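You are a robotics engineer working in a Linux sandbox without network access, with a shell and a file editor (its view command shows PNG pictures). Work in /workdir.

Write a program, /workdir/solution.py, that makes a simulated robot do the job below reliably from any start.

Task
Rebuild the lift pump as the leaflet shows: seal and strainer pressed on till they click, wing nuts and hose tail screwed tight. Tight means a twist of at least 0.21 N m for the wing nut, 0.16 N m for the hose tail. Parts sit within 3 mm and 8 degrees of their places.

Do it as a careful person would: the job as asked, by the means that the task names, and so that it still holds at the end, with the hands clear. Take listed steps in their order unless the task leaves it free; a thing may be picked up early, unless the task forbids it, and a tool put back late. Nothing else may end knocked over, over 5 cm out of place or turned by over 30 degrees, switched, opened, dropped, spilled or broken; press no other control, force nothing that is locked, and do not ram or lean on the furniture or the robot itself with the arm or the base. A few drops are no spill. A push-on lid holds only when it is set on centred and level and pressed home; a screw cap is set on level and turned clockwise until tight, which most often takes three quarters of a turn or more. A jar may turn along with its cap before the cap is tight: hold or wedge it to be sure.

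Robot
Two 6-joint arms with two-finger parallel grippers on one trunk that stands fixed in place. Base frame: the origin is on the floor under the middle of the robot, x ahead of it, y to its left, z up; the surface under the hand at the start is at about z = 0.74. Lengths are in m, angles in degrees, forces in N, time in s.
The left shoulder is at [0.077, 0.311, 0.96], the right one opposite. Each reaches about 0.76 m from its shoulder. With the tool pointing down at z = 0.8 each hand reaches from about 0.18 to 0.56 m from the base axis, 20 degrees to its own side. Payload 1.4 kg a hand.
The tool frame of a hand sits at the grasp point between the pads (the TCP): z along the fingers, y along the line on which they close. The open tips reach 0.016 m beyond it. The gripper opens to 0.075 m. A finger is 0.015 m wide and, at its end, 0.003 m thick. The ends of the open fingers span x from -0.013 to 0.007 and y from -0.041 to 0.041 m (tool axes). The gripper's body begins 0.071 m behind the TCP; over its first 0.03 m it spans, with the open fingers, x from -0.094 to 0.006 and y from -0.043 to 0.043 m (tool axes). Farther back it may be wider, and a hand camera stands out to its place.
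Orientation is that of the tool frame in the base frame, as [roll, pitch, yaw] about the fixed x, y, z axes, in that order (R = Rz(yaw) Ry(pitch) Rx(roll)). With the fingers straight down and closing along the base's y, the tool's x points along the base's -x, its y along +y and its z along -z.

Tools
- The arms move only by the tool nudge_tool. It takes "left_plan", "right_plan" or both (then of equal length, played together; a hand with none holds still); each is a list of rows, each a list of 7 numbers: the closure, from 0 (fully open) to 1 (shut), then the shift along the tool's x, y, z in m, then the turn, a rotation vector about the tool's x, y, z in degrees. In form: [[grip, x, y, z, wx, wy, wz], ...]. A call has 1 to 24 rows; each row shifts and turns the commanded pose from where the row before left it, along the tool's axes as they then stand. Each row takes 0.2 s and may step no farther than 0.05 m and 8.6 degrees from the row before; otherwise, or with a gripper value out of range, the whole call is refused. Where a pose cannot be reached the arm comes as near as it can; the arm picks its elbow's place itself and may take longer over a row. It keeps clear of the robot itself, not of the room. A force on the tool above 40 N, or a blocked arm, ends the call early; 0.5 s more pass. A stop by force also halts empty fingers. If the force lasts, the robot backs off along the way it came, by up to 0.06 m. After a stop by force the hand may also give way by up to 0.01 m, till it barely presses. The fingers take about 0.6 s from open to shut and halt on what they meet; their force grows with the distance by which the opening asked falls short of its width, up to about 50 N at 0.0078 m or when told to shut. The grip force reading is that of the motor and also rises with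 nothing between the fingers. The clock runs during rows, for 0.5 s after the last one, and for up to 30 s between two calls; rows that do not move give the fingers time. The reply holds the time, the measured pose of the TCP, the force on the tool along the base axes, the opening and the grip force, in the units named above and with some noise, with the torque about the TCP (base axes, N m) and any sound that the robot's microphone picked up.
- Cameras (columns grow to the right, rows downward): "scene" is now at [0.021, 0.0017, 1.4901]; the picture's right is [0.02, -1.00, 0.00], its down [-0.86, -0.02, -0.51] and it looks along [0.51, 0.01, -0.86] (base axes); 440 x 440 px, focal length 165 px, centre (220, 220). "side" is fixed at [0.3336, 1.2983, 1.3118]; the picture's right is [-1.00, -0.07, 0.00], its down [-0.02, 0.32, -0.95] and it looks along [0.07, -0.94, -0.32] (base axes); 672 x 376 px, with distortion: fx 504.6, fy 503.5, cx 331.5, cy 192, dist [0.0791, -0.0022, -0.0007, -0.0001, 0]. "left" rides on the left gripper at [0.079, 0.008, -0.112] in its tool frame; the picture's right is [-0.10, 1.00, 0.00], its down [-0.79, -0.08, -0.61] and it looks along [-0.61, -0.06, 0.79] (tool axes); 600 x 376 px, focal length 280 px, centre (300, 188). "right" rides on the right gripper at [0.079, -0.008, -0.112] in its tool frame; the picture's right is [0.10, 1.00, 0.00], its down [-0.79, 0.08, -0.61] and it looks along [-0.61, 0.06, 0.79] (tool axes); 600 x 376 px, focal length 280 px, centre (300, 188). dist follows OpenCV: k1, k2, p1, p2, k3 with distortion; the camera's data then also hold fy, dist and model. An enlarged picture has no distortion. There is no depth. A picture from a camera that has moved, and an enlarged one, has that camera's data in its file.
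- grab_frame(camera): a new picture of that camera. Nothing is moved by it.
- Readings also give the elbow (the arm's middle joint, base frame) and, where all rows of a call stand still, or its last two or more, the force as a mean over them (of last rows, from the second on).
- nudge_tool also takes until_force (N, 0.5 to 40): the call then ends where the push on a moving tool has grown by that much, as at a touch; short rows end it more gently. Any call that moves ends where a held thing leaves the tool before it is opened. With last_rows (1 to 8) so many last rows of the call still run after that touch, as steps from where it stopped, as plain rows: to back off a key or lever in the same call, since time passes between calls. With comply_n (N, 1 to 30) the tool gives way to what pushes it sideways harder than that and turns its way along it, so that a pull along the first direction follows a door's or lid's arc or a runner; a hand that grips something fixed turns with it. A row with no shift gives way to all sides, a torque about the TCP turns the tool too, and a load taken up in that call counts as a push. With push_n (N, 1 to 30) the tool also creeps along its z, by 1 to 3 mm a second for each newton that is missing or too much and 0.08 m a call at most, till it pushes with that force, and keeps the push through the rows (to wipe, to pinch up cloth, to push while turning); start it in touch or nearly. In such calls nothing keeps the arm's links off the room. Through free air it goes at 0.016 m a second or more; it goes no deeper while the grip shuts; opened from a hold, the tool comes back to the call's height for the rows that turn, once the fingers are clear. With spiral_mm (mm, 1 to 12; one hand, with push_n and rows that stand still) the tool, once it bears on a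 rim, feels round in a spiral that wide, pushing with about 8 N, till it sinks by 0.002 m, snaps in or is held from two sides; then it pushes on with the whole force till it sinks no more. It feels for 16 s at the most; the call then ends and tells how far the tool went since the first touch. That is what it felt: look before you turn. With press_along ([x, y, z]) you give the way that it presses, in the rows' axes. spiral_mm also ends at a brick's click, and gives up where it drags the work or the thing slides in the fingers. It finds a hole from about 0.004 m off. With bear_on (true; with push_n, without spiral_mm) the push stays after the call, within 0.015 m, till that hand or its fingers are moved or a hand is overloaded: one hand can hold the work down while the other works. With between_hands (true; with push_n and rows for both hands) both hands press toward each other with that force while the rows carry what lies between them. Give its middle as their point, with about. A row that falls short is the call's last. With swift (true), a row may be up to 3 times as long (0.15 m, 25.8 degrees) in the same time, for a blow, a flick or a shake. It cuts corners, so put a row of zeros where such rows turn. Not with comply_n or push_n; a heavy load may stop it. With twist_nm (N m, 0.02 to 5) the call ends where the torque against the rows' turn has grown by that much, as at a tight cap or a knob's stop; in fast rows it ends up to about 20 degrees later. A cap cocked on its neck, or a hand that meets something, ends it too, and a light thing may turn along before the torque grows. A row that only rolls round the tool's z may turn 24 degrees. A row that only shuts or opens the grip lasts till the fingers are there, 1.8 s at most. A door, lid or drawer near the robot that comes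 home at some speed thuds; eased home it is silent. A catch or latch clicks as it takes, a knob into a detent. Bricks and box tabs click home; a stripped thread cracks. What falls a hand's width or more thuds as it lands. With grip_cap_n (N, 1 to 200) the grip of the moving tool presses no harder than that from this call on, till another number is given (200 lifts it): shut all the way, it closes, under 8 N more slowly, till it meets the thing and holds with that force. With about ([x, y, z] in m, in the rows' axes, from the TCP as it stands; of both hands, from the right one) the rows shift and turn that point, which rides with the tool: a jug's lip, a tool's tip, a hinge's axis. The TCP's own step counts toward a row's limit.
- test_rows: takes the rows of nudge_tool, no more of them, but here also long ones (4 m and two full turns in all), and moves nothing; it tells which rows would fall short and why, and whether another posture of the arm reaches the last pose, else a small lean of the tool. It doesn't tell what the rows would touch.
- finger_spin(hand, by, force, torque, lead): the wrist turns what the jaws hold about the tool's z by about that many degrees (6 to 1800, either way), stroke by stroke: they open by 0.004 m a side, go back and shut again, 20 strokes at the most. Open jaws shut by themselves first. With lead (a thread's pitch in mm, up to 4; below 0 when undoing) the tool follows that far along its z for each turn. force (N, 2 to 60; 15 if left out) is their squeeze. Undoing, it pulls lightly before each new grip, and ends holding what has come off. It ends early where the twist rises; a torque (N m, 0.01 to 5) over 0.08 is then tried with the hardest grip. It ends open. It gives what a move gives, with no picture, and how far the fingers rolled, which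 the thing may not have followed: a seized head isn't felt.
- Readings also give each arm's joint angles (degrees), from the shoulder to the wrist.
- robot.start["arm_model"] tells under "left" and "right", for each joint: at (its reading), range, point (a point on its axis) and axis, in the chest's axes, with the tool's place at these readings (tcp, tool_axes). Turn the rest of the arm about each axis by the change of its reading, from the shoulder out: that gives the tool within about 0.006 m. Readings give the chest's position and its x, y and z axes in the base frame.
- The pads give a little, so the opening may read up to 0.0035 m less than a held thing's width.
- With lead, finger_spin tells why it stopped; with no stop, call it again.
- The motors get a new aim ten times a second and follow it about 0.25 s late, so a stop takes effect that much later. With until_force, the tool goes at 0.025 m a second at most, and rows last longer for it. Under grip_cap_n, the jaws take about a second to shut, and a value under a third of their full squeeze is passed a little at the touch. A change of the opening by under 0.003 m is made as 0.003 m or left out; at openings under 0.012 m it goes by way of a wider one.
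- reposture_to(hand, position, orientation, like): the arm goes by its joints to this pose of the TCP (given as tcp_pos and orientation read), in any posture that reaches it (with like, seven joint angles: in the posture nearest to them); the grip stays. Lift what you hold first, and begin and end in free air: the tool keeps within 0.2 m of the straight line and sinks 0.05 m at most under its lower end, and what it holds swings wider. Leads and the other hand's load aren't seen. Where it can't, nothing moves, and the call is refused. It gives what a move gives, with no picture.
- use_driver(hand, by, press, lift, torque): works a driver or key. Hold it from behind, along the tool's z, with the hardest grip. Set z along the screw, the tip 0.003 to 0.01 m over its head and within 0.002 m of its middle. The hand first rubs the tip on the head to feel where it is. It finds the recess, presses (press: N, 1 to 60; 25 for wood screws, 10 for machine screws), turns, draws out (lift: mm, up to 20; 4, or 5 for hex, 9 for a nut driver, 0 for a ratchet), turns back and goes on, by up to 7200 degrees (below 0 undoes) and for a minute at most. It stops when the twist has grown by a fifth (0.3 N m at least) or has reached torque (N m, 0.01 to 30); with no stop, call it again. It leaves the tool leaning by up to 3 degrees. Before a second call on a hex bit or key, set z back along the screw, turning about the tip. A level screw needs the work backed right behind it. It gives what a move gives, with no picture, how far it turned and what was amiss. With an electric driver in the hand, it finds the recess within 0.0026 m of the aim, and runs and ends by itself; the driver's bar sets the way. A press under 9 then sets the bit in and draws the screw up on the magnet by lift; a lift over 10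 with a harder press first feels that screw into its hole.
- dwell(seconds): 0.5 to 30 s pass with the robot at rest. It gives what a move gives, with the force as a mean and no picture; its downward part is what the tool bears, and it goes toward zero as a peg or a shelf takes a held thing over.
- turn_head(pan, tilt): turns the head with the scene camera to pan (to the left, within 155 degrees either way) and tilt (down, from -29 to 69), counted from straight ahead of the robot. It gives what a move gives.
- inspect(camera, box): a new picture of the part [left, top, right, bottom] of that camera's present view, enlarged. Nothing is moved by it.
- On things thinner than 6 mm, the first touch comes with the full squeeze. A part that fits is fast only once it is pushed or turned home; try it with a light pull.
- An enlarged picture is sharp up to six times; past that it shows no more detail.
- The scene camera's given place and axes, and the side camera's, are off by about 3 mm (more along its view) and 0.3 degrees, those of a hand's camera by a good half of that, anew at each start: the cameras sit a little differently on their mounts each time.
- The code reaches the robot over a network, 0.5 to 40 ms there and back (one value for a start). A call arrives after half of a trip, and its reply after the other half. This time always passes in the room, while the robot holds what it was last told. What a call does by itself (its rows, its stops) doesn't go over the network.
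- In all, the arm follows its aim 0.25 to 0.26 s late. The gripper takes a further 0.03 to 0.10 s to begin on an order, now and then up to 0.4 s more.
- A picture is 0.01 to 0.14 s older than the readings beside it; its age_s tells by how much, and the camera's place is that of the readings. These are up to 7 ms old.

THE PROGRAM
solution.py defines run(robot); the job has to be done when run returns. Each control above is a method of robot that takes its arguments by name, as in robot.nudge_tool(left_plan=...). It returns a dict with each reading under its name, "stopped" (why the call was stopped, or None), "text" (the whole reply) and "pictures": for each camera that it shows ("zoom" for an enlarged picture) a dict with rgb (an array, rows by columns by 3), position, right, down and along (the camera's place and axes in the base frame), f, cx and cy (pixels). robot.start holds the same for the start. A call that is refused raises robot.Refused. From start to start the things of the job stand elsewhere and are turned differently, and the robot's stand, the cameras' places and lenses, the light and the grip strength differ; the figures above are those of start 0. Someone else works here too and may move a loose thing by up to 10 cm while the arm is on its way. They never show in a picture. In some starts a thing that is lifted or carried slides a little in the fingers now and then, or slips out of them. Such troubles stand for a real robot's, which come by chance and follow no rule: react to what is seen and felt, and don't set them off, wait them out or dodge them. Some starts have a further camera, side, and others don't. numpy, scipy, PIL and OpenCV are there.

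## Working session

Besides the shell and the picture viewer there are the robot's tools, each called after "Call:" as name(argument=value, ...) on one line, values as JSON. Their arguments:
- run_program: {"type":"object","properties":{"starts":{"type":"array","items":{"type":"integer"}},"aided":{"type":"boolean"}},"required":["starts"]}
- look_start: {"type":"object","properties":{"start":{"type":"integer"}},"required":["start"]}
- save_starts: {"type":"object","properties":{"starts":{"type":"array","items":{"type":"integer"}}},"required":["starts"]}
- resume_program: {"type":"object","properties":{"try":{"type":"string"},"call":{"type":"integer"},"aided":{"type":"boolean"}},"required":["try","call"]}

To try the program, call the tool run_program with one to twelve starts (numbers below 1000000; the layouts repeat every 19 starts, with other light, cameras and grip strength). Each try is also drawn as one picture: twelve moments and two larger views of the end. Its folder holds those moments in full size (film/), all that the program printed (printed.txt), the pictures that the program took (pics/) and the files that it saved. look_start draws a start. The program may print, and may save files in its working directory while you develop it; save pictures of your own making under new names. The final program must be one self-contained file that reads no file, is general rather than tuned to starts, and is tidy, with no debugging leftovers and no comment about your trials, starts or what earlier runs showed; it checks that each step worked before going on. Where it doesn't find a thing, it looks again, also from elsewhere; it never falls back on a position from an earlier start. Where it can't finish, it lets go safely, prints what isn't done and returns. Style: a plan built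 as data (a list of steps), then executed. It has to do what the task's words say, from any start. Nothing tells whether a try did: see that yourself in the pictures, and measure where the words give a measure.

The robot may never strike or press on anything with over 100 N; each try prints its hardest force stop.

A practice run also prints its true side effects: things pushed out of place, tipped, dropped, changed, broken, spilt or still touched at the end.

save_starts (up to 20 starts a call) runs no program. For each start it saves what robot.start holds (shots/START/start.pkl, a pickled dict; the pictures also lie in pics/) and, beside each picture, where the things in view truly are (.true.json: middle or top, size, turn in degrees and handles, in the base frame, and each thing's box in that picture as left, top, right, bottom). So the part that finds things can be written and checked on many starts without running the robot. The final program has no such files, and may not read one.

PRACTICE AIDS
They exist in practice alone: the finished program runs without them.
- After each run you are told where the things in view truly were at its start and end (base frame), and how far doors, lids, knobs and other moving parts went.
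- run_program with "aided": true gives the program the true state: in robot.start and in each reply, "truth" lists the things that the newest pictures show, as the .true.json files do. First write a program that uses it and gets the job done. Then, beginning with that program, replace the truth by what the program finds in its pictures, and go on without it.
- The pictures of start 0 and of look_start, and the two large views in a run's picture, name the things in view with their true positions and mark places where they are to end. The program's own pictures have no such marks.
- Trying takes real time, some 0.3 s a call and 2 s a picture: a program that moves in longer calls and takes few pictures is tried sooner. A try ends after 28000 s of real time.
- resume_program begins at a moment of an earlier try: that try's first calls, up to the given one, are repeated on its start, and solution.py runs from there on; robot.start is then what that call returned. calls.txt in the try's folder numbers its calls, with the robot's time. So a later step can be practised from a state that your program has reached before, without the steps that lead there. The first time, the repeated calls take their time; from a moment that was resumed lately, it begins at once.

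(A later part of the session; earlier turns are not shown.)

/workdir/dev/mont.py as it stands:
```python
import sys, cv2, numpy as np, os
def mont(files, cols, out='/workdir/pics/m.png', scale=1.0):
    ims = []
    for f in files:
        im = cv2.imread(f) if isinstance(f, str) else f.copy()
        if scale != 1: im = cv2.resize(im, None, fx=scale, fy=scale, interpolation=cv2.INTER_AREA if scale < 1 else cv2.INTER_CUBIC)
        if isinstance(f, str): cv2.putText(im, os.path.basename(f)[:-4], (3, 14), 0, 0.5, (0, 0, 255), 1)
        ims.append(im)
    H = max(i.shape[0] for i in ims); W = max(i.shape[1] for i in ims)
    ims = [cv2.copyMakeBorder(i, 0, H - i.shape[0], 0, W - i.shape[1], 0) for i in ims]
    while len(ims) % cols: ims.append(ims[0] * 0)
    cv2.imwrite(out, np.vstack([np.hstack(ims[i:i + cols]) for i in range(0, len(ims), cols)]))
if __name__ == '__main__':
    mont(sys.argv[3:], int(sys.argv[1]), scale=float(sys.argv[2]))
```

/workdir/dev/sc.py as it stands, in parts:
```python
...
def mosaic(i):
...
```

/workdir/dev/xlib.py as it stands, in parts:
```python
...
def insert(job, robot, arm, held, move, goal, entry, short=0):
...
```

```bash
cd /workdir/dev; cat truth.py dog.py harness.py xlib.py sc.py x10.py; cat ../t31.py
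```

```text
NAMES = {'shaft seal': SEAL, 'pump impeller': IMPELLER, 'pump gasket': GASKET, 'pump cover': COVER, 'wing nut': NUT, 'inlet strainer': STRAINER, 'valve poppet': POPPET, 'hose tail': TAIL}
def truth_bench(truth):
    """Coarse bench from the practice aid (orientation of lying/tilted things is only a guess)."""
    c = np.array([t for t in truth if t['name'] == 'pump motor'][0]['centre']) * 1000
    b = Bench(pose((c[0], c[1] - 10, BOARD_TOP)))
    for t in truth:
        if t['name'] in NAMES:
            part = NAMES[t['name']]; m = np.array(t['centre']) * 1000
            R = rot(EZ * (t['yaw'] + (0 if part is NUT else 90))) @ rot(EX * (t['tilt'] if t['tilt'] > 60 else 0))
            if part in (GASKET, COVER): m = m + R @ [0, 9.5, 0]
            b.loose.append(Thing(part, pose(m - R @ part.middle, R)))
    b.clutter = fake_clutter(c[0])
    return b
def fake_clutter(x):
    x0 = x + 168
    shirt = np.array([x + 140, -422])
    return lambda P: np.minimum((x0 - P[:, 0] + (P[:, 2] - TABLE_TOP) * 0.72) * 0.81, np.maximum(norm(P[:, :2] - shirt) - 90, P[:, 2] - 870))


import os as _os, threading as _th, faulthandler as _fh, sys as _sys
def watchdog(seconds):
    def bite():
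        print('WATCHDOG'); _sys.stdout.flush()
        _fh.dump_traceback(open('watchdog.txt', 'w')); _os._exit(3)
    t = _th.Timer(seconds, bite); t.daemon = True; t.start()
    return t


# ======================= development harness (not part of the final program)
import pickle, time as _time, sys as _sys, traceback as _tb
np.set_printoptions(precision=2, suppress=True, linewidth=200)
_LOG = open('log.txt', 'w'); _T0 = _time.time(); _N = [0]; _NOW = [0.0]; _CALLS = [0]
def log(*a):
    print('[%3d %5.1f %4.0f]' % (_CALLS[0], _NOW[0], _time.time() - _T0), *a, file=_LOG); _LOG.flush()
def tl(T): return 'p %s yaw %.0f tilt %.0f' % (T[:3, 3].round(1), bearing(np.cross(T[:3, 1], EZ)), np.degrees(np.arctan2(-T[2, 0], -T[2, 2])))
def overlay(name, p, items, others=(), extra=None):
    im = np.clip(p.smooth, 0, 255).astype(np.uint8)[:, :, ::-1].copy()
    for k, (shape, T) in enumerate(items):
        P, n = p.outline(shape, T, others, spacing=6)
        for u in p.project(apply(T, P)):
            cv2.circle(im, tuple(np.round(u * 16).astype(int)), 9, [(255, 0, 255), (0, 255, 0), (255, 255, 0), (0, 0, 255)][k % 4], -1, cv2.LINE_AA, 4)
    _N[0] += 1; fn = 'o%03d_%s' % (_N[0], name.replace(' ', '')); cv2.imwrite(fn + '.png', im)
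    pickle.dump(dict(shot=p.shot, at=p.at, T=[T for _, T in items], extra=extra), open(fn + '.pkl', 'wb'))
    return fn
_pi = Picture.__init__
def _pinit(self, shot, at):
    _pi(self, shot, at); self.shot = {k: v for k, v in shot.items()}
Picture.__init__ = _pinit
class Spy:
    def __init__(self, robot): self._r = robot; self.start = robot.start; self.Refused = robot.Refused; self.truth = robot.start.get('truth')
    def __getattr__(self, name):
        f = getattr(self._r, name)
        def call(**k):
            r = f(**k); _CALLS[0] += 1; _NOW[0] = r.get('time_s', _NOW[0]); self.last = r
            if r.get('truth'): self.truth = r['truth']
            odd = [l for l in r['text'].split('\n') if not l.startswith(('stops so far', 'time_s', 'left_', 'right_', 'chest', 'head', 'left joints', 'right joints'))]
            if name not in ('grab_frame', 'inspect') or r['stopped']:
                odd = ' | '.join(odd)
                if odd or r['stopped']:
                    log('   <%s %s> stopped=%s %s' % (name, {a: b for a, b in k.items() if 'plan' not in a and a not in ('position', 'orientation')}, r['stopped'], odd[:400]))
            return r
        return call
_learn = Arm.learn
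def _learn2(self, pictures, shape, T, place, others=(), **k):
    before, mb = self.tool(), self.error[24:30].copy()
    ok = _learn(self, pictures, shape, T, place, others, **k)
    fn = overlay('learn', pictures[0].placed(place(self.error)), [(shape, T)], others)
    log(' learn', self.hand, ok, gap(before, self.tool()), 'mount', self.error[24:27], fn)
    return ok
Arm.learn = _learn2
_sight = Job.sight
def _sight2(self, arm, thing, *a, **k):
    before = thing.T; ok = _sight(self, arm, thing, *a, **k)
    log(' sight', thing.part.name, ok, 'share %.2f' % _LAST['fit'].share, gap(before, thing.T), 'mid', thing.middle, 'tilt %.0f' % angle_between(thing.T[:3, 2], EZ), overlay('sight' + thing.part.name, _LAST['pic'], [(thing.part.shape, thing.T)], self.occluders(arm, but=thing)))
    return ok
Job.sight = _sight2
_sh = Job.sight_held
def _sh2(self, arm, held, *a, **k):
    before = held.T; ok = _sh(self, arm, held, *a, **k)
    log(' held', held.part.name, ok, 'share %.2f' % _LAST['fit'].share, gap(before, held.T), 'at', held.T[:3, 3], 'open %.1f' % arm.opening, overlay('held' + held.part.name, _LAST['pic'].placed(arm.mount()), [(held.part.shape, held.T)], [(hand_shape(arm.opening), np.eye(4))]))
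    return ok
Job.sight_held = _sh2
_LAST = {}
_look = Arm.look
def _look2(self, *a, **k):
    _LAST['pic'] = _look(self, *a, **k); return _LAST['pic']
Arm.look = _look2
_fit = fit
def fit(*a, **k):
    _LAST['fit'] = _fit(*a, **k); return _LAST['fit']
_identify = identify
def identify(*a, **k):
    _LAST['fit'] = _identify(*a, **k); return _LAST['fit']
def snap(name, p): log('  snap', overlay(name, p, []))
def true_of(robot, part):
    return [((np.array(t['centre']) * 1000).round(1).tolist(), t['yaw'], t['tilt']) for t in robot.truth or [] if NAMES.get(t['name']) is part]
PARTS = {p.name: p for p in NAMES.values()}
def checkpoint(job, name):
    st = dict(calls=_CALLS[0], arms=[{k: v for k, v in a.__dict__.items() if k not in ('robot', 'reply', 'chain', 'view')} for a in job.arms],
              chains=[a.chain.__dict__ for a in job.arms], views=[dict(f=a.view['f'], cx=a.view['cx'], cy=a.view['cy'], shape=a.view['rgb'].shape) for a in job.arms], board=job.bench.board,
              loose=[(t.part.name, t.T) for t in job.bench.loose], built=[(t.part.name, t.T) for t in job.bench.built],
              clutter=getattr(job.bench.clutter, '__dict__', {}))
    pickle.dump(st, open('ck_%s.pkl' % name, 'wb')); log('CHECKPOINT', name, 'call', _CALLS[0])
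def restore(robot, blob):
    import base64, zlib
    st = pickle.loads(zlib.decompress(base64.b64decode(blob))); _CALLS[0] = st['calls']
    job = Job.__new__(Job); job.robot = robot; job.arms = []
    for d, c, v in zip(st['arms'], st['chains'], st['views']):
        a = Arm.__new__(Arm); a.__dict__.update(d); a.robot = robot; a.chain = Chain.__new__(Chain); a.chain.__dict__.update(c)
        a.view = dict(v, rgb=np.zeros(v['shape'], np.uint8)); a.reply = robot.start; job.arms.append(a)
    job.bench = Bench(st['board']); job.bench.clutter = fake_clutter(st['board'][0, 3])
    if st['clutter']:
        job.bench.clutter = Clutter.__new__(Clutter); job.bench.clutter.__dict__.update(st['clutter'])
    job.bench.loose = [Thing(PARTS[n], T) for n, T in st['loose']]; job.bench.built = [Thing(PARTS[n], T) for n, T in st['built']]
    return job
def dev_run(robot, main, seconds):
    dog = watchdog(seconds)
    try: main(Spy(robot))
    except Exception: log(_tb.format_exc()); print(_tb.format_exc()[-600:])
    dog.cancel()

def fetch(job, robot, part, goal, index=0):
    bench = job.bench
    thing = [t for t in bench.loose if t.part is part][index]
    move = choose(bench, job.arms, thing, goal)
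    guesses = ways_to_lie(bench, part, thing.middle) if part in (COVER, NUT) else None
    for _ in range(3):
        arm = move.arm; job.make_way(arm); arm.grip(approach_opening(move.grasp))
        log('PLAN', part.name, arm.hand, tl(move.start), '->', tl(move.end), move.grasp.width, move.grasp.margin)
        job.travel(arm, shifted(move.start, HOVER * EZ))
        job.sight(arm, thing, 12, guesses); guesses = None; log('  truth', true_of(robot, part))
        old, move = move, choose(bench, job.arms, thing, goal, near=move.start)
        if move.arm is arm and norm(gap(old.start, move.start)) < 20 and old.grasp.width == move.grasp.width: break
    held = job.take(thing, move); bench.loose.remove(thing)
    log('  truth', true_of(robot, part), 'est', apply(arm.tool(), held.middle))
    return arm, held, move

def tool_for(held, goal, like):
    spins = held.part.spins if held.part.period != 15 else np.array([spin(a) for a in range(0, 360, 2)])
    T = goal @ spins @ inv(held.T)
    return T[(T[:, :3, :3] * like[:3, :3]).sum((1, 2)).argmax()]

def state(job, robot, arm, held, goal, tag, look=False):
    if look: snap(tag, arm.look(apply(goal, held.part.middle), 40))
    r = arm.reply
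    log('  ', tag, 'part-goal', (arm.tool() @ held.T)[:3, 3] - goal[:3, 3], 'lag', arm.aim - arm.q, 'F', r[arm.hand + '_wrist_force'], r[arm.hand + '_wrist_torque'], 'open %.1f' % arm.opening, true_of(robot, held.part) if look else '')

def insert(job, robot, arm, held, move, goal, entry, short=0):
    T = tool_for(held, goal, move.end)
    job.travel(arm, shifted(T, (entry + 25) * EZ), held)
    job.sight_pump(arm, held); job.sight_held(arm, held)
    T = tool_for(held, goal, move.end)
    arm.glide(shifted(T, (entry + 8) * EZ)); job.sight_pump(arm, held)
    log('  settle', arm.settle(shifted(T, (entry + 2) * EZ), 0.5), arm.trim)
    job.sight_pump(arm, held)
    state(job, robot, arm, held, goal, 'above', True)
    arm.shift(-6 * EZ, 4); state(job, robot, arm, held, goal, 'entered')
    arm.shift(-(entry - short) * EZ, 6); state(job, robot, arm, held, goal, 'down', True)

def press(job, robot, arm, held, goal, forces):
    for f in forces:
        r = arm.run([arm.q + arm.lead(-f * EZ)], 0.3); arm.run([arm.aim] * 4)
        state(job, robot, arm, held, goal, 'press %d' % f)
        if arm.adrift: break
    state(job, robot, arm, held, goal, 'pressed', True)
    arm.run([arm.q], 0.3); state(job, robot, arm, held, goal, 'eased', True)

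def leave(job, robot, arm, held, move, goal):
    T = arm.tool(); thing = Thing(held.part, T @ held.T)
    arm.grip(move.grasp.width + 6); arm.glide(shifted(T, HOVER * EZ))
    job.bench.built.append(thing); job.sight_pump(arm)
    p = arm.look(thing.middle, held.part.radius + 15)
    r = fit([p], held.part.shape, thing.T, thing.T, spread((0.3, 0.3, 3), (1, 1, 3)), job.occluders(arm, but=thing) + [(PUMP, job.bench.board)])
    thing.T = r.T
    log('  left at', (inv(job.bench.board) @ r.T)[:3, 3], r.share, overlay('left', p, [(held.part.shape, r.T)]), true_of(robot, held.part))

def about(point, a): return pose(point) @ spin(a) @ pose(-point)
def turn(job, robot, arm, axis, T0, angles, force, part, pace=1.0, stop=0.3):
    last = 0
    for a in angles:
        z = arm.tool()[2, 3] - T0[2, 3]
        path = [arm.joints(shifted(about(axis, b) @ T0, z * EZ)) for b in np.linspace(last, a, int(abs(a - last) / 7.5) + 2)[1:]]
        way = np.clip((path[-1] - arm.q) / FRICTION, -1, 1); lead = arm.lead(-force * EZ)
        r = arm.run([q + lead + FRICTION * way for q in path], pace); last = a
        d = gap(about(axis, a) @ T0, arm.tool())
        log('  turn %.0f' % a, 'off', d, 'lag', arm.aim - arm.q, 'F', r[arm.hand + '_wrist_force'], r[arm.hand + '_wrist_torque'], 'open %.1f' % arm.opening, 'z %.1f' % (arm.tool()[2, 3] - BOARD_TOP))
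        if abs(r[arm.hand + '_wrist_torque'][2]) > stop or arm.adrift: return True
    return False
import sys; sys.path.insert(0,'/workdir/dev')
from off import *
def scene_data(i):
    d = '021' if i == 8 or i >= 10 else '020'
    return pickle.load(open(f'/workdir/runs/{d}_start{i}/scene.pkl', 'rb'))
exec(open('/workdir/dev/truth.py').read())
def mosaic(i):
    D = scene_data(i); w = D['wide']
    rgb = cv2.resize(w['rgb'], None, fx=5, fy=5, interpolation=cv2.INTER_CUBIC)
    for bx, s in D['tiles']:
        g = w['rgb'][bx[1]:bx[3], bx[0]:bx[2]].mean((0,1)) / s['rgb'].mean((0,1))
        rgb[5*bx[1]:5*bx[3], 5*bx[0]:5*bx[2]] = np.clip(cv2.resize(s['rgb'], (365, 365), interpolation=cv2.INTER_AREA) * g, 0, 255)
    b = np.array([t[0] for t in D['tiles']]); lo = b[:, :2].min(0); hi = b[:, 2:].max(0)
    shot = dict(rgb=rgb[5*lo[1]:5*hi[1], 5*lo[0]:5*hi[0]], f=5*w['f'], cx=5*(w['cx']-lo[0]), cy=5*(w['cy']-lo[1]))
    return Picture(shot, camera_pose(w)), D['truth']
def main(robot):
    job = Job(robot)
    for arm in job.arms: arm.follow([arm.joints(job.parked(arm))], 2)
    r = robot.grab_frame(camera='scene'); wide = r['pictures']['scene']; truth = r.get('truth')
    p = Picture(wide, camera_pose(wide))
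    uv = p.project(np.array([(x, y, TABLE_TOP) for x in (170, 740) for y in (-480, 480)], float))
    lo, hi = np.floor(uv.min(0)).astype(int), uv.max(0)
    tiles = []
    for u in range(lo[0], int(hi[0]), 70):
        for v in range(lo[1], int(hi[1]), 70):
            u, v = int(np.clip(u, 0, 367)), int(np.clip(v, 0, 367)); tiles.append(([u, v, u + 73, v + 73], robot.inspect(camera='scene', box=[u, v, u + 73, v + 73])['pictures']['zoom']))
    pickle.dump(dict(wide=wide, tiles=tiles, truth=truth), open('scene.pkl', 'wb')); log(len(tiles), tiles[0][1]['rgb'].shape, _time.time())
def run(robot): dev_run(robot, main, 120)
import sys; sys.path.insert(0,'/workdir/dev')
from sc import *
out = {}
for i in range(19):
    t0 = time.time(); p, truth = mosaic(i)
    guesses = [pose((x, 0, BOARD_TOP)) @ spin(a) for x in (340, 440, 540) for a in (-6, 0, 6)]
    found = search(p, KIT, guesses, 130, shrink=4)
    best = None
    for s, T, g in found[:3]:
        eye = p.at[:3, 3]; b = T[:3, 3]; T = pose(eye + (b - eye) * (BOARD_TOP - eye[2]) / (b[2] - eye[2]), g[:3, :3])
        r = fit([p], KIT, T, T, spread((20, 20, 5), (0.5, 0.5, 5)), reaches=(24, 16, 10, 6, 4, 3))
        if best is None or r.share > best.share: best = r
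    tb = [t for t in truth if t['name'] == 'pump motor']
    print(i, np.array([f[0] for f in found[:4]]), '%.2f' % best.share, best.T[:3, 3], rotvec(best.T[:3, :3]), tb and tb[0]['centre'], '%.1f s' % (time.time() - t0))
    out[i] = best.T
pickle.dump(out, open('boards.pkl', 'wb'))
```

```bash
cd /workdir/dev; cat x4.py x8.py x9.py; cat off.py; ls ../runs ../shots
```

```text
def tip_press(job, robot, arm, point, yaw, tilt, opening, forces, part):
    T = tool_pose(point, yaw, tilt) @ pose((-5.5, 0, -16))
    arm.grip(opening); job.travel(arm, shifted(T, 30 * EZ)); job.sight_pump(arm); log('open', arm.opening)
    arm.glide(shifted(T, 10 * EZ)); arm.settle(shifted(T, 2 * EZ), 0.6); arm.shift(-4 * EZ, 2)
    for f in forces:
        r = arm.run([arm.q + arm.lead(-f * EZ)], 0.3)
        p = arm.look(point, 25)
        log('  tip press', f, gap(T, arm.tool())[:3], r[arm.hand + '_wrist_force'], true_of(robot, part))
    snap('tip', p)
    arm.run([arm.q], 0.3); arm.glide(shifted(T, 45 * EZ))

def try_grip(job, robot, arm, thing, at, yaw, opening, force, depth):
    T = tool_pose(apply(thing.T, at), yaw, 15) @ pose((0, 0, depth - 16))
    arm.grip(opening); job.travel(arm, shifted(T, 30 * EZ)); job.sight(arm, thing, 8)
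    T = tool_pose(apply(thing.T, at), yaw, 15) @ pose((0, 0, depth - 16))
    arm.glide(shifted(T, 10 * EZ)); log('settle', arm.settle(T, 0.8, 3)); job.sight(arm, thing, 4)
    r = arm.grip(0, force); log('GRIP', at, yaw, force, arm.opening, r['left_gripper_force'])
    for dz in (4, 4, 8, 10):
        r = arm.shift(dz * EZ, 2); p = arm.look(thing.middle, 60); log('  lift', gap(T, arm.tool())[:3], arm.opening, r['left_wrist_force'], true_of(robot, GASKET))
        if arm.adrift: break
    snap('lifted', p); arm.regain(); arm.glide(T); arm.grip(opening); arm.glide(shifted(T, 30 * EZ))

def main(robot):
    job = restore(robot, BLOB); L, R = job.arms; bench = job.bench
    tip_press(job, robot, L, apply(bench.board, (0, 0, 85.4)), -45, 15, 9.5, (4, 8, 12, 16, 20, 25, 30, 30), IMPELLER)
    thing = bench.built[-1]; job.sight_pump(L); p = L.look(thing.middle, 35)
    r = fit([p], IMPELLER.shape, bench.seat(0, 0, 65), bench.seat(0, 0, 65), spread((0.3, 0.3, 3), (1, 1, 3)), job.occluders(L, but=thing) + [(PUMP, job.bench.board)])
    thing.T = r.T; log('  left at', (inv(job.bench.board) @ r.T)[:3, 3], r.share, overlay('left', p, [(IMPELLER.shape, r.T)]))
    checkpoint(job, 'impeller')
    g = [t for t in bench.loose if t.part is GASKET][0]
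    try_grip(job, robot, L, g, (0, 0, 3), 0, 72, 8, 7)
    try_grip(job, robot, L, g, polar(44, 150, 3), -30, 30, 15, 7)
    try_grip(job, robot, L, g, polar(25.5, 90, 3), 0, 20, 15, 7)
    try_grip(job, robot, L, g, (0, 0, 3), 0, 72, 50, 7)
def run(robot): dev_run(robot, main, 900)
def st(arm, axis, T, a, tag):
    r = arm.reply
    log('  ', tag, 'off', gap(about(axis, a) @ T, arm.tool()), 'lag', arm.aim - arm.q, 'F', r[arm.hand + '_wrist_force'], r[arm.hand + '_wrist_torque'], 'open %.1f' % arm.opening)
def see_nut(job, robot, arm, goal, z):
    p = arm.look(goal[:3, 3] + (z + 10) * EZ, 30); guess = shifted(goal, z * EZ)
    f = search(p, NUT.shape, [guess @ spin(a) for a in range(0, 180, 10)], 25, job.occluders(arm))[0]
    r = fit([p], NUT.shape, f[1], f[2], spread((0.3, 0.3, 2), (0.5, 0.5, 10)), job.occluders(arm))
    log('  nut', gap(goal, r.T), r.share, overlay('nut', p, [(NUT.shape, r.T)]), true_of(robot, NUT), [(t['centre'], t['yaw']) for t in robot.truth if 'board' in t['name']])
    return r.T[2, 3] - goal[2, 3], bearing(r.T[:3, 0])
def main(robot):
    job = restore(robot, BLOB); L, R = job.arms; bench = job.bench; arm = R
    goal = bench.seat(0, -44, 76.5); axis = goal[:3, 3]
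    T = arm.tool(); T[:2, 3] += [-0.2, 1.3]
    lead = arm.lead(-2 * EZ)
    arm.run([arm.joints(about(axis, b) @ T) + lead for b in np.linspace(0, -180, 10)], 3); st(arm, axis, T, -180, 'first')
    arm.grip(42); z = 7.5
    def tip(a, z, r=12.5): return tool_pose(axis + polar(r, a, z + 11.5), 35, 22) @ pose((-1.2, 0, -14)) 
    arm.glide(shifted(arm.tool(), 25 * EZ)); arm.glide(tip(0, z + 20), pace=2); arm.grip(0, 10)
    job.sight_pump(arm)
    for k, (per, turns) in enumerate([(12, 1), (8, 1), (8, 2), (6, 1), (8, 3)]):
        z, yaw = see_nut(job, robot, arm, goal, z)
        turns = min(turns, (z - 0.6) / 1.05)
        if turns < 0.3: break
        a0 = yaw + 90
        arm.glide(tip(a0, z + 12)); arm.glide(tip(a0, z + 2))
        n = int(round((turns + 0.15) * per))
        arm.follow([arm.joints(tip(a0 - 360 * i / per, z + 2 - 1.05 * i / per)) for i in range(1, n + 1)])
        st(arm, axis, tip(a0 - 360 * n / per, z + 2 - 1.05 * n / per), 0, 'twirled %d %.1f' % (per, turns))
        snap('twirl', arm.look(axis + 12 * EZ, 30))
        z -= 1.05 * turns
        arm.glide(shifted(arm.tool(), 12 * EZ)); arm.glide(tip(215, z + 25, 25))
    checkpoint(job, 'rundown')
    def tool(z, yaw): return tool_pose(axis + (z + 12.6) * EZ, yaw, 15) @ pose((1, 0, -10))
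    arm.grip(42)
    for stroke in range(5):
        z, yaw = see_nut(job, robot, arm, goal, z)
        yaw = 80 + wrap(yaw + 90 - 80, 180)
        T = tool(z, yaw); arm.glide(shifted(T, 20 * EZ), pace=2); arm.glide(T); arm.grip(0, 50); st(arm, axis, T, 0, 'gripped')
        a = 0
        for _ in range(40):
            tq = arm.reply['right_wrist_torque'][2]
            step = 15 if tq < 0.15 else 4
            if yaw + a - step < -60: break
            a -= step
            r = arm.follow([arm.joints(about(axis, a) @ T)]); st(arm, axis, T, a, 'turn %d' % a)
            if tq > 0.2: arm.look(axis + 10 * EZ, 30); log(true_of(robot, NUT))
            if r['stopped'] or 'heard' in r or tq > 1.5: break
        else: break
        if r['stopped'] or 'heard' in r or tq > 1.5: break
        arm.run([arm.q]); arm.grip(42); arm.glide(shifted(arm.tool(), 20 * EZ))
    arm.run([arm.q]); arm.grip(42); arm.regain(); arm.glide(shifted(arm.tool(), 40 * EZ)); see_nut(job, robot, arm, goal, 0)
def run(robot): dev_run(robot, main, 900)
def st(arm, axis, T, a, tag):
    r = arm.reply
    log('  ', tag, 'off', gap(about(axis, a) @ T, arm.tool()), 'lag', arm.aim - arm.q, 'F', r[arm.hand + '_wrist_force'], r[arm.hand + '_wrist_torque'], 'open %.1f' % arm.opening)
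def see(job, robot, arm, part, goal, z):
    p = arm.look(goal[:3, 3] + (z + part.middle[2]) * EZ, part.radius + 12); guess = shifted(goal, z * EZ)
    others = job.occluders(arm) + ([(PUMP, job.bench.board)] if part is POPPET else [])
    f = search(p, part.shape, [guess @ spin(a) for a in range(0, part.period - 5, 10)], 40, others)[0]
    r = fit([p], part.shape, f[1], f[2], spread((0.3, 0.3, 5), (0.5, 0.5, 10)), others)
    log('  see', part.name, gap(goal, r.T), '%.2f' % r.share, overlay('see', p, [(part.shape, r.T)]), true_of(robot, part))
    return r.T[2, 3] - goal[2, 3], bearing(r.T[:3, 0])
def ramp(job, robot, arm, axis, T, part, room):
    path = [arm.joints(about(axis, -b) @ T) for b in np.arange(4, room, 4)]
    r = arm.follow(path, twist_nm=0.15); a = gap(T, arm.tool())[5]; st(arm, axis, T, a, 'twist stop %.1f' % a)
    arm.look(axis + 10 * EZ, 30); log(true_of(robot, part)); arm.adrift = False
    for _ in range(22):
        a -= 3
        if a < -room: break
        r = arm.run([arm.joints(about(axis, a) @ T)]); st(arm, axis, T, a, 'turn %d' % a)
        if _ % 3 == 0: arm.look(axis + 10 * EZ, 30); log(true_of(robot, part), [t['yaw'] for t in robot.truth if 'board' in t['name']])
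        if r['stopped'] or 'heard' in r or r[arm.hand + '_wrist_torque'][2] > 1.4: break
    arm.run([arm.q]); arm.grip(44); arm.regain(); arm.glide(shifted(arm.tool(), 45 * EZ))
def nut_part(job, robot):
    L, R = job.arms; bench = job.bench; arm = R; arm.cap = 15
    goal = bench.seat(0, -44, 76.5); axis = goal[:3, 3]
    arm.grip(44); arm.regain(); arm.glide(shifted(arm.tool(), 20 * EZ))
    def tool(z, yaw): return tool_pose(axis + (z + 7) * EZ, yaw, 18) @ pose((-3.5, 0, -13))
    arm.glide(tool(20, 55), pace=2); job.sight_pump(arm)
    z, yaw = see(job, robot, arm, NUT, goal, 0); yaw = 55 + wrap(yaw - 55, 180)
    T = tool(0, yaw); arm.glide(shifted(T, 15 * EZ)); arm.glide(T); arm.grip(0, 50); st(arm, axis, T, 0, 'gripped')
    ramp(job, robot, arm, axis, T, NUT, yaw + 55)
    bench.built.append(Thing(NUT, goal))
def main(robot):
    job = restore(robot, BLOB); L, R = job.arms; bench = job.bench
    nut_part(job, robot); checkpoint(job, 'nut')
    goal = bench.seat(0, 0, 81)
    arm, held, move = fetch(job, robot, STRAINER, goal)
    insert(job, robot, arm, held, move, goal, 12.5)
    press(job, robot, arm, held, goal, (4, 8, 12, 16, 20, 25, 30))
    arm.regain(); leave(job, robot, arm, held, move, goal); checkpoint(job, 'strainer')
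    goal = bench.seat(0, 62, 66)
    arm, held, move = fetch(job, robot, POPPET, goal)
    insert(job, robot, arm, held, move, goal, 18.1, 4)
    T = arm.tool(); arm.grip(22); arm.regain(); arm.glide(shifted(T, 30 * EZ)); job.sight_pump(arm)
    z, _ = see(job, robot, arm, POPPET, goal, -5); top = shifted(goal, z * EZ)
    bench.built.append(Thing(POPPET, top)); checkpoint(job, 'poppet')
    goal = bench.seat(0, 62, 74); axis = goal[:3, 3]
    TAIL.grasps = [g for g in TAIL.grasps if g.width > 20]
    arm, held, move = fetch(job, robot, TAIL, goal)
    ahead = bearing(axis - arm.chain.base[:3, 3]); yaw0 = bearing(np.cross(move.end[:3, 1], EZ))
    move.end = about(axis, ahead + 88 - yaw0) @ move.end
    entry = max(top[2, 3] + 38 - goal[2, 3], 10.1)
    insert(job, robot, arm, held, move, goal, entry, 10)
    checkpoint(job, 'tail_on')
    T = arm.tool(); lead = arm.lead(-3 * EZ)
    arm.run([arm.joints(about(axis, b) @ T) + lead for b in np.linspace(0, -180, 10)], 2); st(arm, axis, T, -180, 'first')
    arm.look(axis + 10 * EZ, 30); log(true_of(robot, TAIL))
    z = 8
    def tool(z, a): return tool_pose(axis + (z + 7) * EZ, ahead + 90 + a, 15) @ pose((-1, 0, -11.5))
    def arc(z, a, b): return [arm.joints(tool(z, c)) for c in np.linspace(a, b, 10)]
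    for k in range(14):
        arm.closure = 1 - 42 / 75; arm.run([arm.aim]); arm.follow(arc(z, -180, 0), 3)
        z, _ = see(job, robot, arm, TAIL, goal, z)
        arm.follow([arm.joints(tool(z, 0))]); arm.grip(0, 50); st(arm, axis, tool(z, 0), 0, 'gripped')
        r = arm.follow(arc(z, 0, -180)[1:], 2 if k < 20 else 1, twist_nm=0.1); st(arm, axis, tool(z, 0), -180, 'turned %d' % k)
        if r['stopped']: break
    arm.adrift = False; arm.run([arm.q]); arm.grip(42); arm.regain(); arm.follow([arm.joints(tool(z, 0))], 2); checkpoint(job, 'tail_snug')
    z, _ = see(job, robot, arm, TAIL, goal, z); arm.glide(tool(z, -10)); arm.grip(0, 50)
    ramp(job, robot, arm, axis, tool(z, -10), TAIL, 150)
    see(job, robot, arm, TAIL, goal, z)
def run(robot): dev_run(robot, main, 1700)
# offline helpers
import pickle, sys, json, glob, time, os
sys.path.insert(0, '/workdir/dev')
for _f in ('geo', 'vis', 'kin', 'models', 'arm', 'plan', 'find', 'job'):
    if os.path.exists(f'/workdir/dev/{_f}.py'): exec(compile(open(f'/workdir/dev/{_f}.py').read(), f'/workdir/dev/{_f}.py', 'exec'))
from mont import mont
np.set_printoptions(precision=2, suppress=True, linewidth=170)
def load_old(d):
    out = {}
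    for name, cam, m, r in pickle.load(open(d + '/log.pkl', 'rb')):
        p = Picture(dict(m, rgb=cv2.imread(f'{d}/{name}.png')[:, :, ::-1].copy()), camera_pose(m))
        p.r = r; p.cam = cam; p.name = name
        out[name] = p
    return out
def draw(p, items, scale=1, others=(), spacing=5):
    im = cv2.resize(np.clip(p.smooth, 0, 255).astype(np.uint8)[:, :, ::-1], None, fx=scale, fy=scale, interpolation=cv2.INTER_CUBIC)
    for k, (shape, T) in enumerate(items):
        P, n = p.outline(shape, T, others, spacing=spacing)
        for u in (p.project(apply(T, P)) + 0.5) * scale - 0.5:
            cv2.circle(im, tuple(np.round(u * 16).astype(int)), 10, [(255, 0, 255), (0, 255, 0), (255, 255, 0), (0, 0, 255)][k % 4], -1, cv2.LINE_AA, 4)
    return im
def all_edges(shape, eye, step):
    return np.vstack([s.edges(eye, step)[0] for s in shape.solids])
def fit_params(make, par, groups, free, sigma=1.0, rounds=(6, 4, 3, 2, 2), verbose=True):
    """groups: list of dict(pics, T, others, mean, cov). Joint GN on poses and shape parameters."""
    from scipy.spatial import cKDTree
    par = dict(par); p0 = dict(par); m = len(free)
    for reach in rounds:
        shape = make(**par)
        pert = [make(**{**par, k: par[k] + 1e-4}) for k in free]
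        H = np.eye(m) / sigma ** 2; g = np.array([p0[k] - par[k] for k in free]) / sigma ** 2
        back = []; ag = 0; n_all = 0
        for G in groups:
            T = G['T']; A = np.zeros((6 + m, 6 + m)); b = np.zeros(6 + m)
            for p in G['pics']:
                P, n = p.outline(shape, T, G.get('others', ()), spacing=4)
                if len(P) < 5: continue
                eye = (inv(T) @ p.at)[:3, 3]; step = max(0.4, 4 * norm(eye) / p.f)
                E0 = all_edges(shape, eye, step); idx = cKDTree(E0).query(P)[1]
                X = apply(T, P); uv = p.project(X); C = p.local(X)
                off, st = p.edges_near(uv, n, reach + 1)
                w = np.tanh(st / 2) ** 2 / (1 + (off / (0.45 * reach)) ** 2) ** 2
                bi = w.argmax(1)[:, None]; miss = np.take_along_axis(off, bi, 1)[:, 0]; w = np.take_along_axis(w, bi, 1)[:, 0]
                gg = (p.f / C[:, 2:] * np.c_[n, -(n * C[:, :2]).sum(1) / C[:, 2]]) @ p.at[:3, :3].T
                Js = []
                for s in pert:
                    E1 = all_edges(s, eye, step)
                    d = (E1[idx] - P) if len(E1) == len(E0) else E1[cKDTree(E1).query(P)[1]] - P
                    d[norm(d) > 0.01] = 0
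                    Js.append(((d @ T[:3, :3].T) * gg).sum(1) / 1e-4)
                J = np.c_[gg, np.radians(np.cross(X - T[:3, 3], gg)), np.array(Js).T]
                A += (J.T * w) @ J; b += (J.T * w) @ miss; ag += w.sum(); n_all += len(w)
            pr = np.linalg.inv(G['cov']) if 'cov' in G else np.eye(6) * 0.01
            A[:6, :6] += pr
            if 'mean' in G: b[:6] += pr @ gap(T, G['mean'])
            Ai = np.linalg.inv(A[:6, :6])
            H += A[6:, 6:] - A[6:, :6] @ Ai @ A[:6, 6:]; g += b[6:] - A[6:, :6] @ Ai @ b[:6]
            back.append((G, Ai, A[:6, 6:], b[:6]))
        d = np.linalg.solve(H, g)
        for k, x in zip(free, d): par[k] += x
        for G, Ai, B, b in back: G['T'] = moved(G['T'], Ai @ (b - B @ d))
    if verbose:
        sd = np.sqrt(np.diag(np.linalg.inv(H)))
        print('share %.3f' % (ag / n_all), ', '.join(f'{k}={par[k]:.2f}' + (f'(±{s:.2f})' if s > 0.1 else '') for k, s in zip(free, sd)))
    return par
../runs:
002_start0
003_start0
004_start0
005_start16
006_start0
007_start0
007_start19
007_start8
008_start0
009_start6
010_start6
011_start6
012_start6
013_start6
014_start6
015_start6
016_start6
017_start6
018_start6
019_start6
020_start0
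020_start1
020_start2
020_start3
020_start4
020_start5
020_start6
020_start7
020_start8
020_start9
021_start10
021_start11
021_start12
021_start13
021_start14
021_start15
021_start16
021_start17
021_start18
021_start8

../shots:
0
1
10
11
12
13
14
15
16
17
18
2
3
4
5
6
7
8
9
```

```bash
cd /workdir; python3 dev/mont.py 2 0.45 pics/sc0.png pics/sc16.png pics/sc13.png pics/sc7.png; ls pics | head -80
```

```text
a.png
m.png
mean_left.png
mean_right.png
sc0.png
sc1.png
sc10.png
sc11.png
sc12.png
sc13.png
sc14.png
sc15.png
sc16.png
sc17.png
sc18.png
sc2.png
sc3.png
sc4.png
sc5.png
sc6.png
sc7.png
sc8.png
sc9.png
```

View /workdir/pics/m.png

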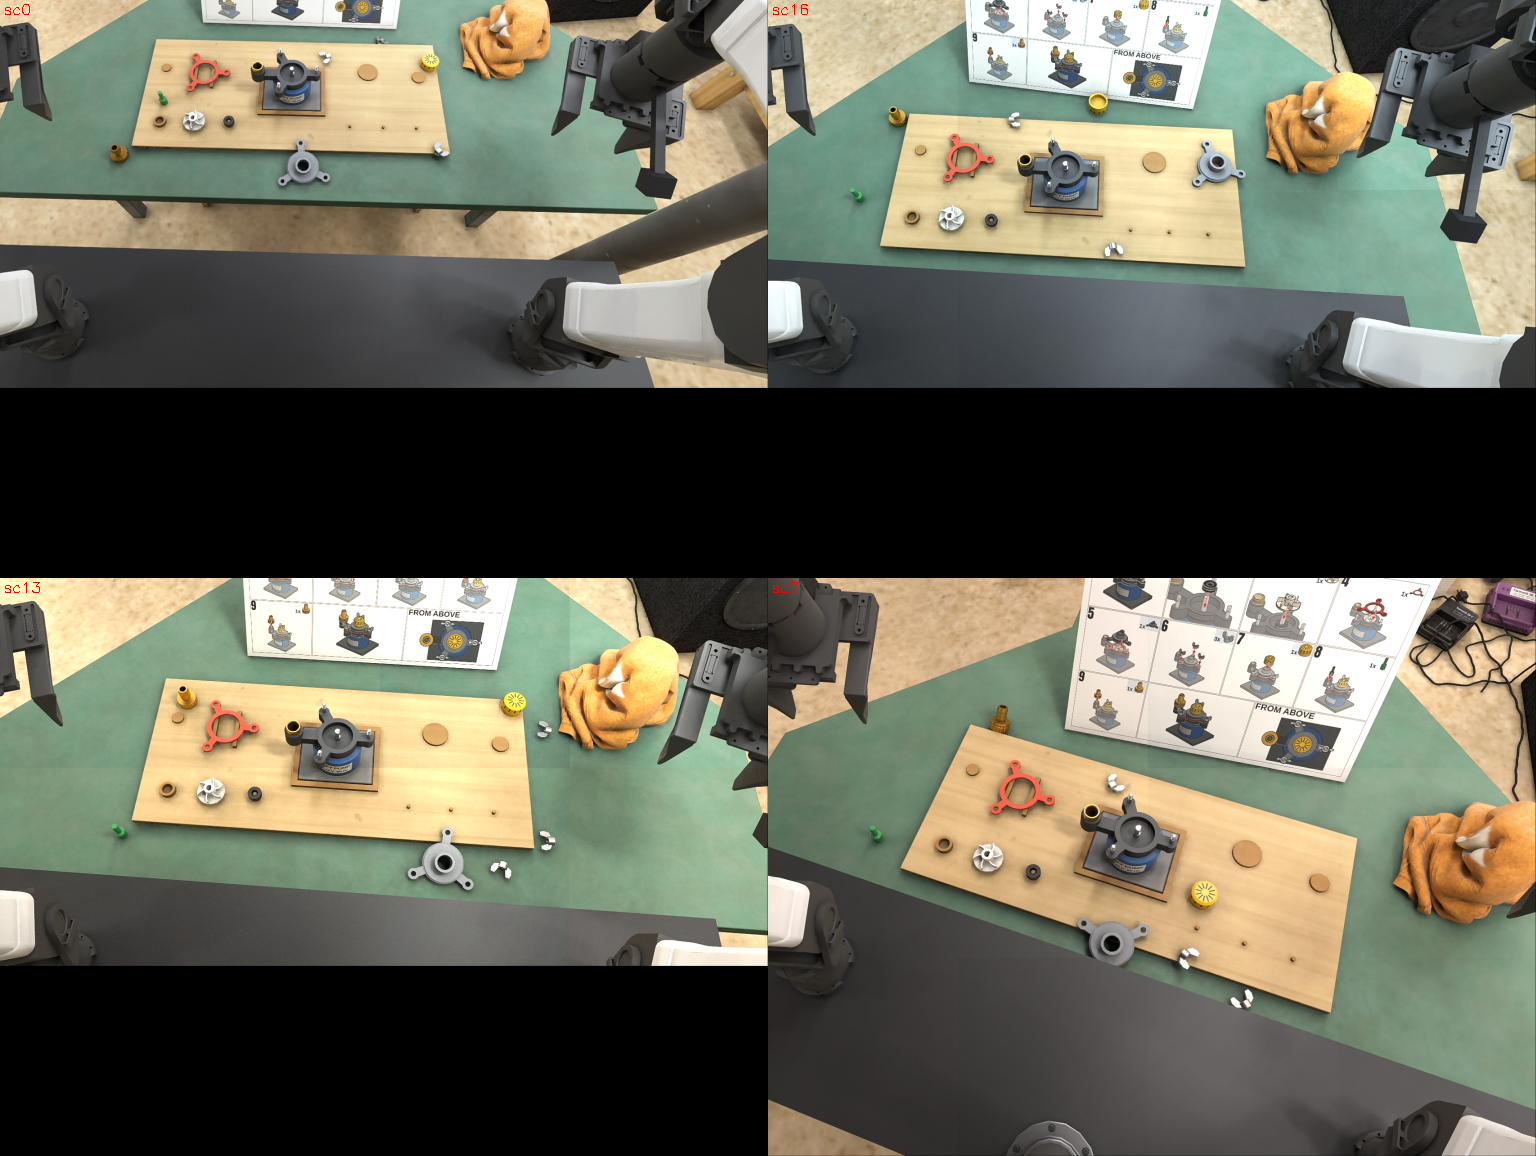

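```bash
cd /workdir; head -c 3000 all_truth.txt; python3 -c "
import sys; sys.path.insert(0,'dev')
from sc import *
p,t=mosaic(0); print(p.size, p.f, p.c); print(t[0]); print([x['name'] for x in t])"
```

```text
== 0 [0.26 0.47 0.99] [ 0.31 -0.13  0.99] [1.4, 59.6] 4 165
   tail 0.355 0.33 0.758 46 0;   strainer 0.566 -0.254 0.765 16 0;   cover 0.346 -0.003 0.761 7 13;   motor 0.495 0.03 0.797 -90 0;   poppet 0.463 0.265 0.773 -56 0;   nut 0.373 -0.25 0.761 33 90;   nut 0.576 -0.045 0.761 -156 90;   nut 0.634 -0.166 0.746 55 117;
== 1 [0.24 0.48 1.03] [ 0.26 -0.1   1.02] [1.4, 59.2] 4 178
   tail 0.568 0.312 0.772 95 0;   strainer 0.344 -0.129 0.751 -68 0;   cover 0.593 -0.157 0.766 -10 0;   motor 0.495 0.08 0.797 -90 0;   poppet 0.61 0.358 0.773 148 0;   nut 0.323 0.01 0.747 -26 90;   nut 0.402 -0.111 0.761 -21 90;   nut 0.493 -0.103 0.761 -164 90;
== 2 [0.29 0.41 0.99] [ 0.29 -0.17  0.99] [-1.3, 58.1] 4 201
   tail 0.421 0.287 0.758 -1 0;   strainer 0.46 -0.215 0.765 76 0;   cover 0.367 -0.227 0.766 114 0;   motor 0.495 -0.02 0.797 -90 0;   poppet 0.519 0.246 0.773 -74 0;   nut 0.32 -0.054 0.747 82 90;   nut 0.325 0.088 0.747 -122 90;   nut 0.442 -0.339 0.747 68 90;
== 3 [0.28 0.43 0.99] [ 0.28 -0.18  0.99] [-7.9, 53.9] 4 198
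   tail 0.641 0.225 0.758 81 0;   strainer 0.582 -0.241 0.765 124 0;   cover 0.33 -0.041 0.757 -136 14;   motor 0.495 -0.02 0.797 -90 0;   poppet 0.343 0.207 0.759 71 0;   nut 0.451 -0.258 0.761 142 90;   nut 0.539 -0.344 0.747 -11 90;   nut 0.631 -0.098 0.749 -103 76;
== 4 [0.26 0.46 0.99] [ 0.3  -0.15  1.02] [-7.2, 54.6] 4 196
   tail 0.615 0.292 0.753 81 107;   strainer 0.292 -0.089 0.751 120 0;   cover 0.312 0.016 0.764 -28 14;   motor 0.445 0.03 0.797 -90 0;   poppet 0.42 0.254 0.773 -34 0;   nut 0.292 -0.219 0.747 30 90;   nut 0.391 -0.287 0.747 -81 90;   nut 0.561 -0.239 0.761 6 90;
== 5 [0.3  0.15 0.99] [ 0.26 -0.09  0.99] [-0.2, 64.0] 4 184
   tail 0.512 0.251 0.772 131 0;   strainer 0.489 0.061 0.765 -13 0;   leaflet 0.662 -0.006 0.873 -94 0;   cover 0.332 -0.224 0.766 -43 0;   motor 0.395 0.03 0.797 -90 0;   poppet 0.244 0.236 0.759 -81 0;   nut 0.242 -0.118 0.747 -136 90;   nut 0.28 -0.071 0.761 -131 90;   nut 0.5 -0.057 0.761 166 90;
== 6 [0.31 0.13 0.99] [ 0.29 -0.17  0.99] [-1.8, 64.2] 4 190
   tail 0.488 0.271 0.772 -66 0;   strainer 0.239 -0.072 0.751 -6 0;   leaflet 0.666 0.012 0.873 -91 0;{'name': 'orange t-shirt', 'centre': [0.534, -0.422, 0.777], 'corners': [[0.582, -0.34, 0.746], [0.473, -0.328, 0.745], [0.499, -0.496, 0.742], [0.608, -0.51, 0.742]], 'top_z': 0.865, 'own_corners': [[0.462, -0.421, 0.741], [0.533, -0.408, 0.742], [0.586, -0.511, 0.741], [0.485, -0.348, 0.742]], 'lies_open': 0.18, 'neck': [0.623, -0.433, 0.745], 'box': [0, 170, 71, 264]}
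   cover 0.354 -0.285 0.762 -161 19;   motor 0.395 0.03 0.797 -90 0;   poppet 0.412 0.297 0.773 -99 0;   nut 0.233 -0.224 0.747 -63 90;   nut 0.507 0.136 0.761 90 90;   nut 0.533 -0.108 0.749 -89 0;
== 7 [0.33 0.22 0.99] [ 0.27 -0.06  0.99] [19.1, 66.2] 4 215
   tail 0.491 0.267 0.763 156 30;   strainer 0.313 -0.086 0.765 -179 0;   leaflet 0.633 -0.025 0.873 -84 0;   cover 0.201 0.006 0.761 -167 14;   motor 0.345 0.03 0.797 -90 0;   poppet 0.254 0.362 0.759 -21[1415  715] 827.0 [544.5 209.5]
{'name': 'pump impeller', 'centre': [0.42, 0.2, 0.769], 'size': [0.04, 0.04, 0.016], 'yaw': -90.0, 'tilt': 0, 'foot_top_z': [0.761, 0.777]}
['pump impeller', 'pump gasket', 'pump cover', 'valve poppet', 'shaft seal', 'wing nut', 'wing nut', 'wing nut', 'inlet strainer', 'hose tail', 'orange t-shirt']
```

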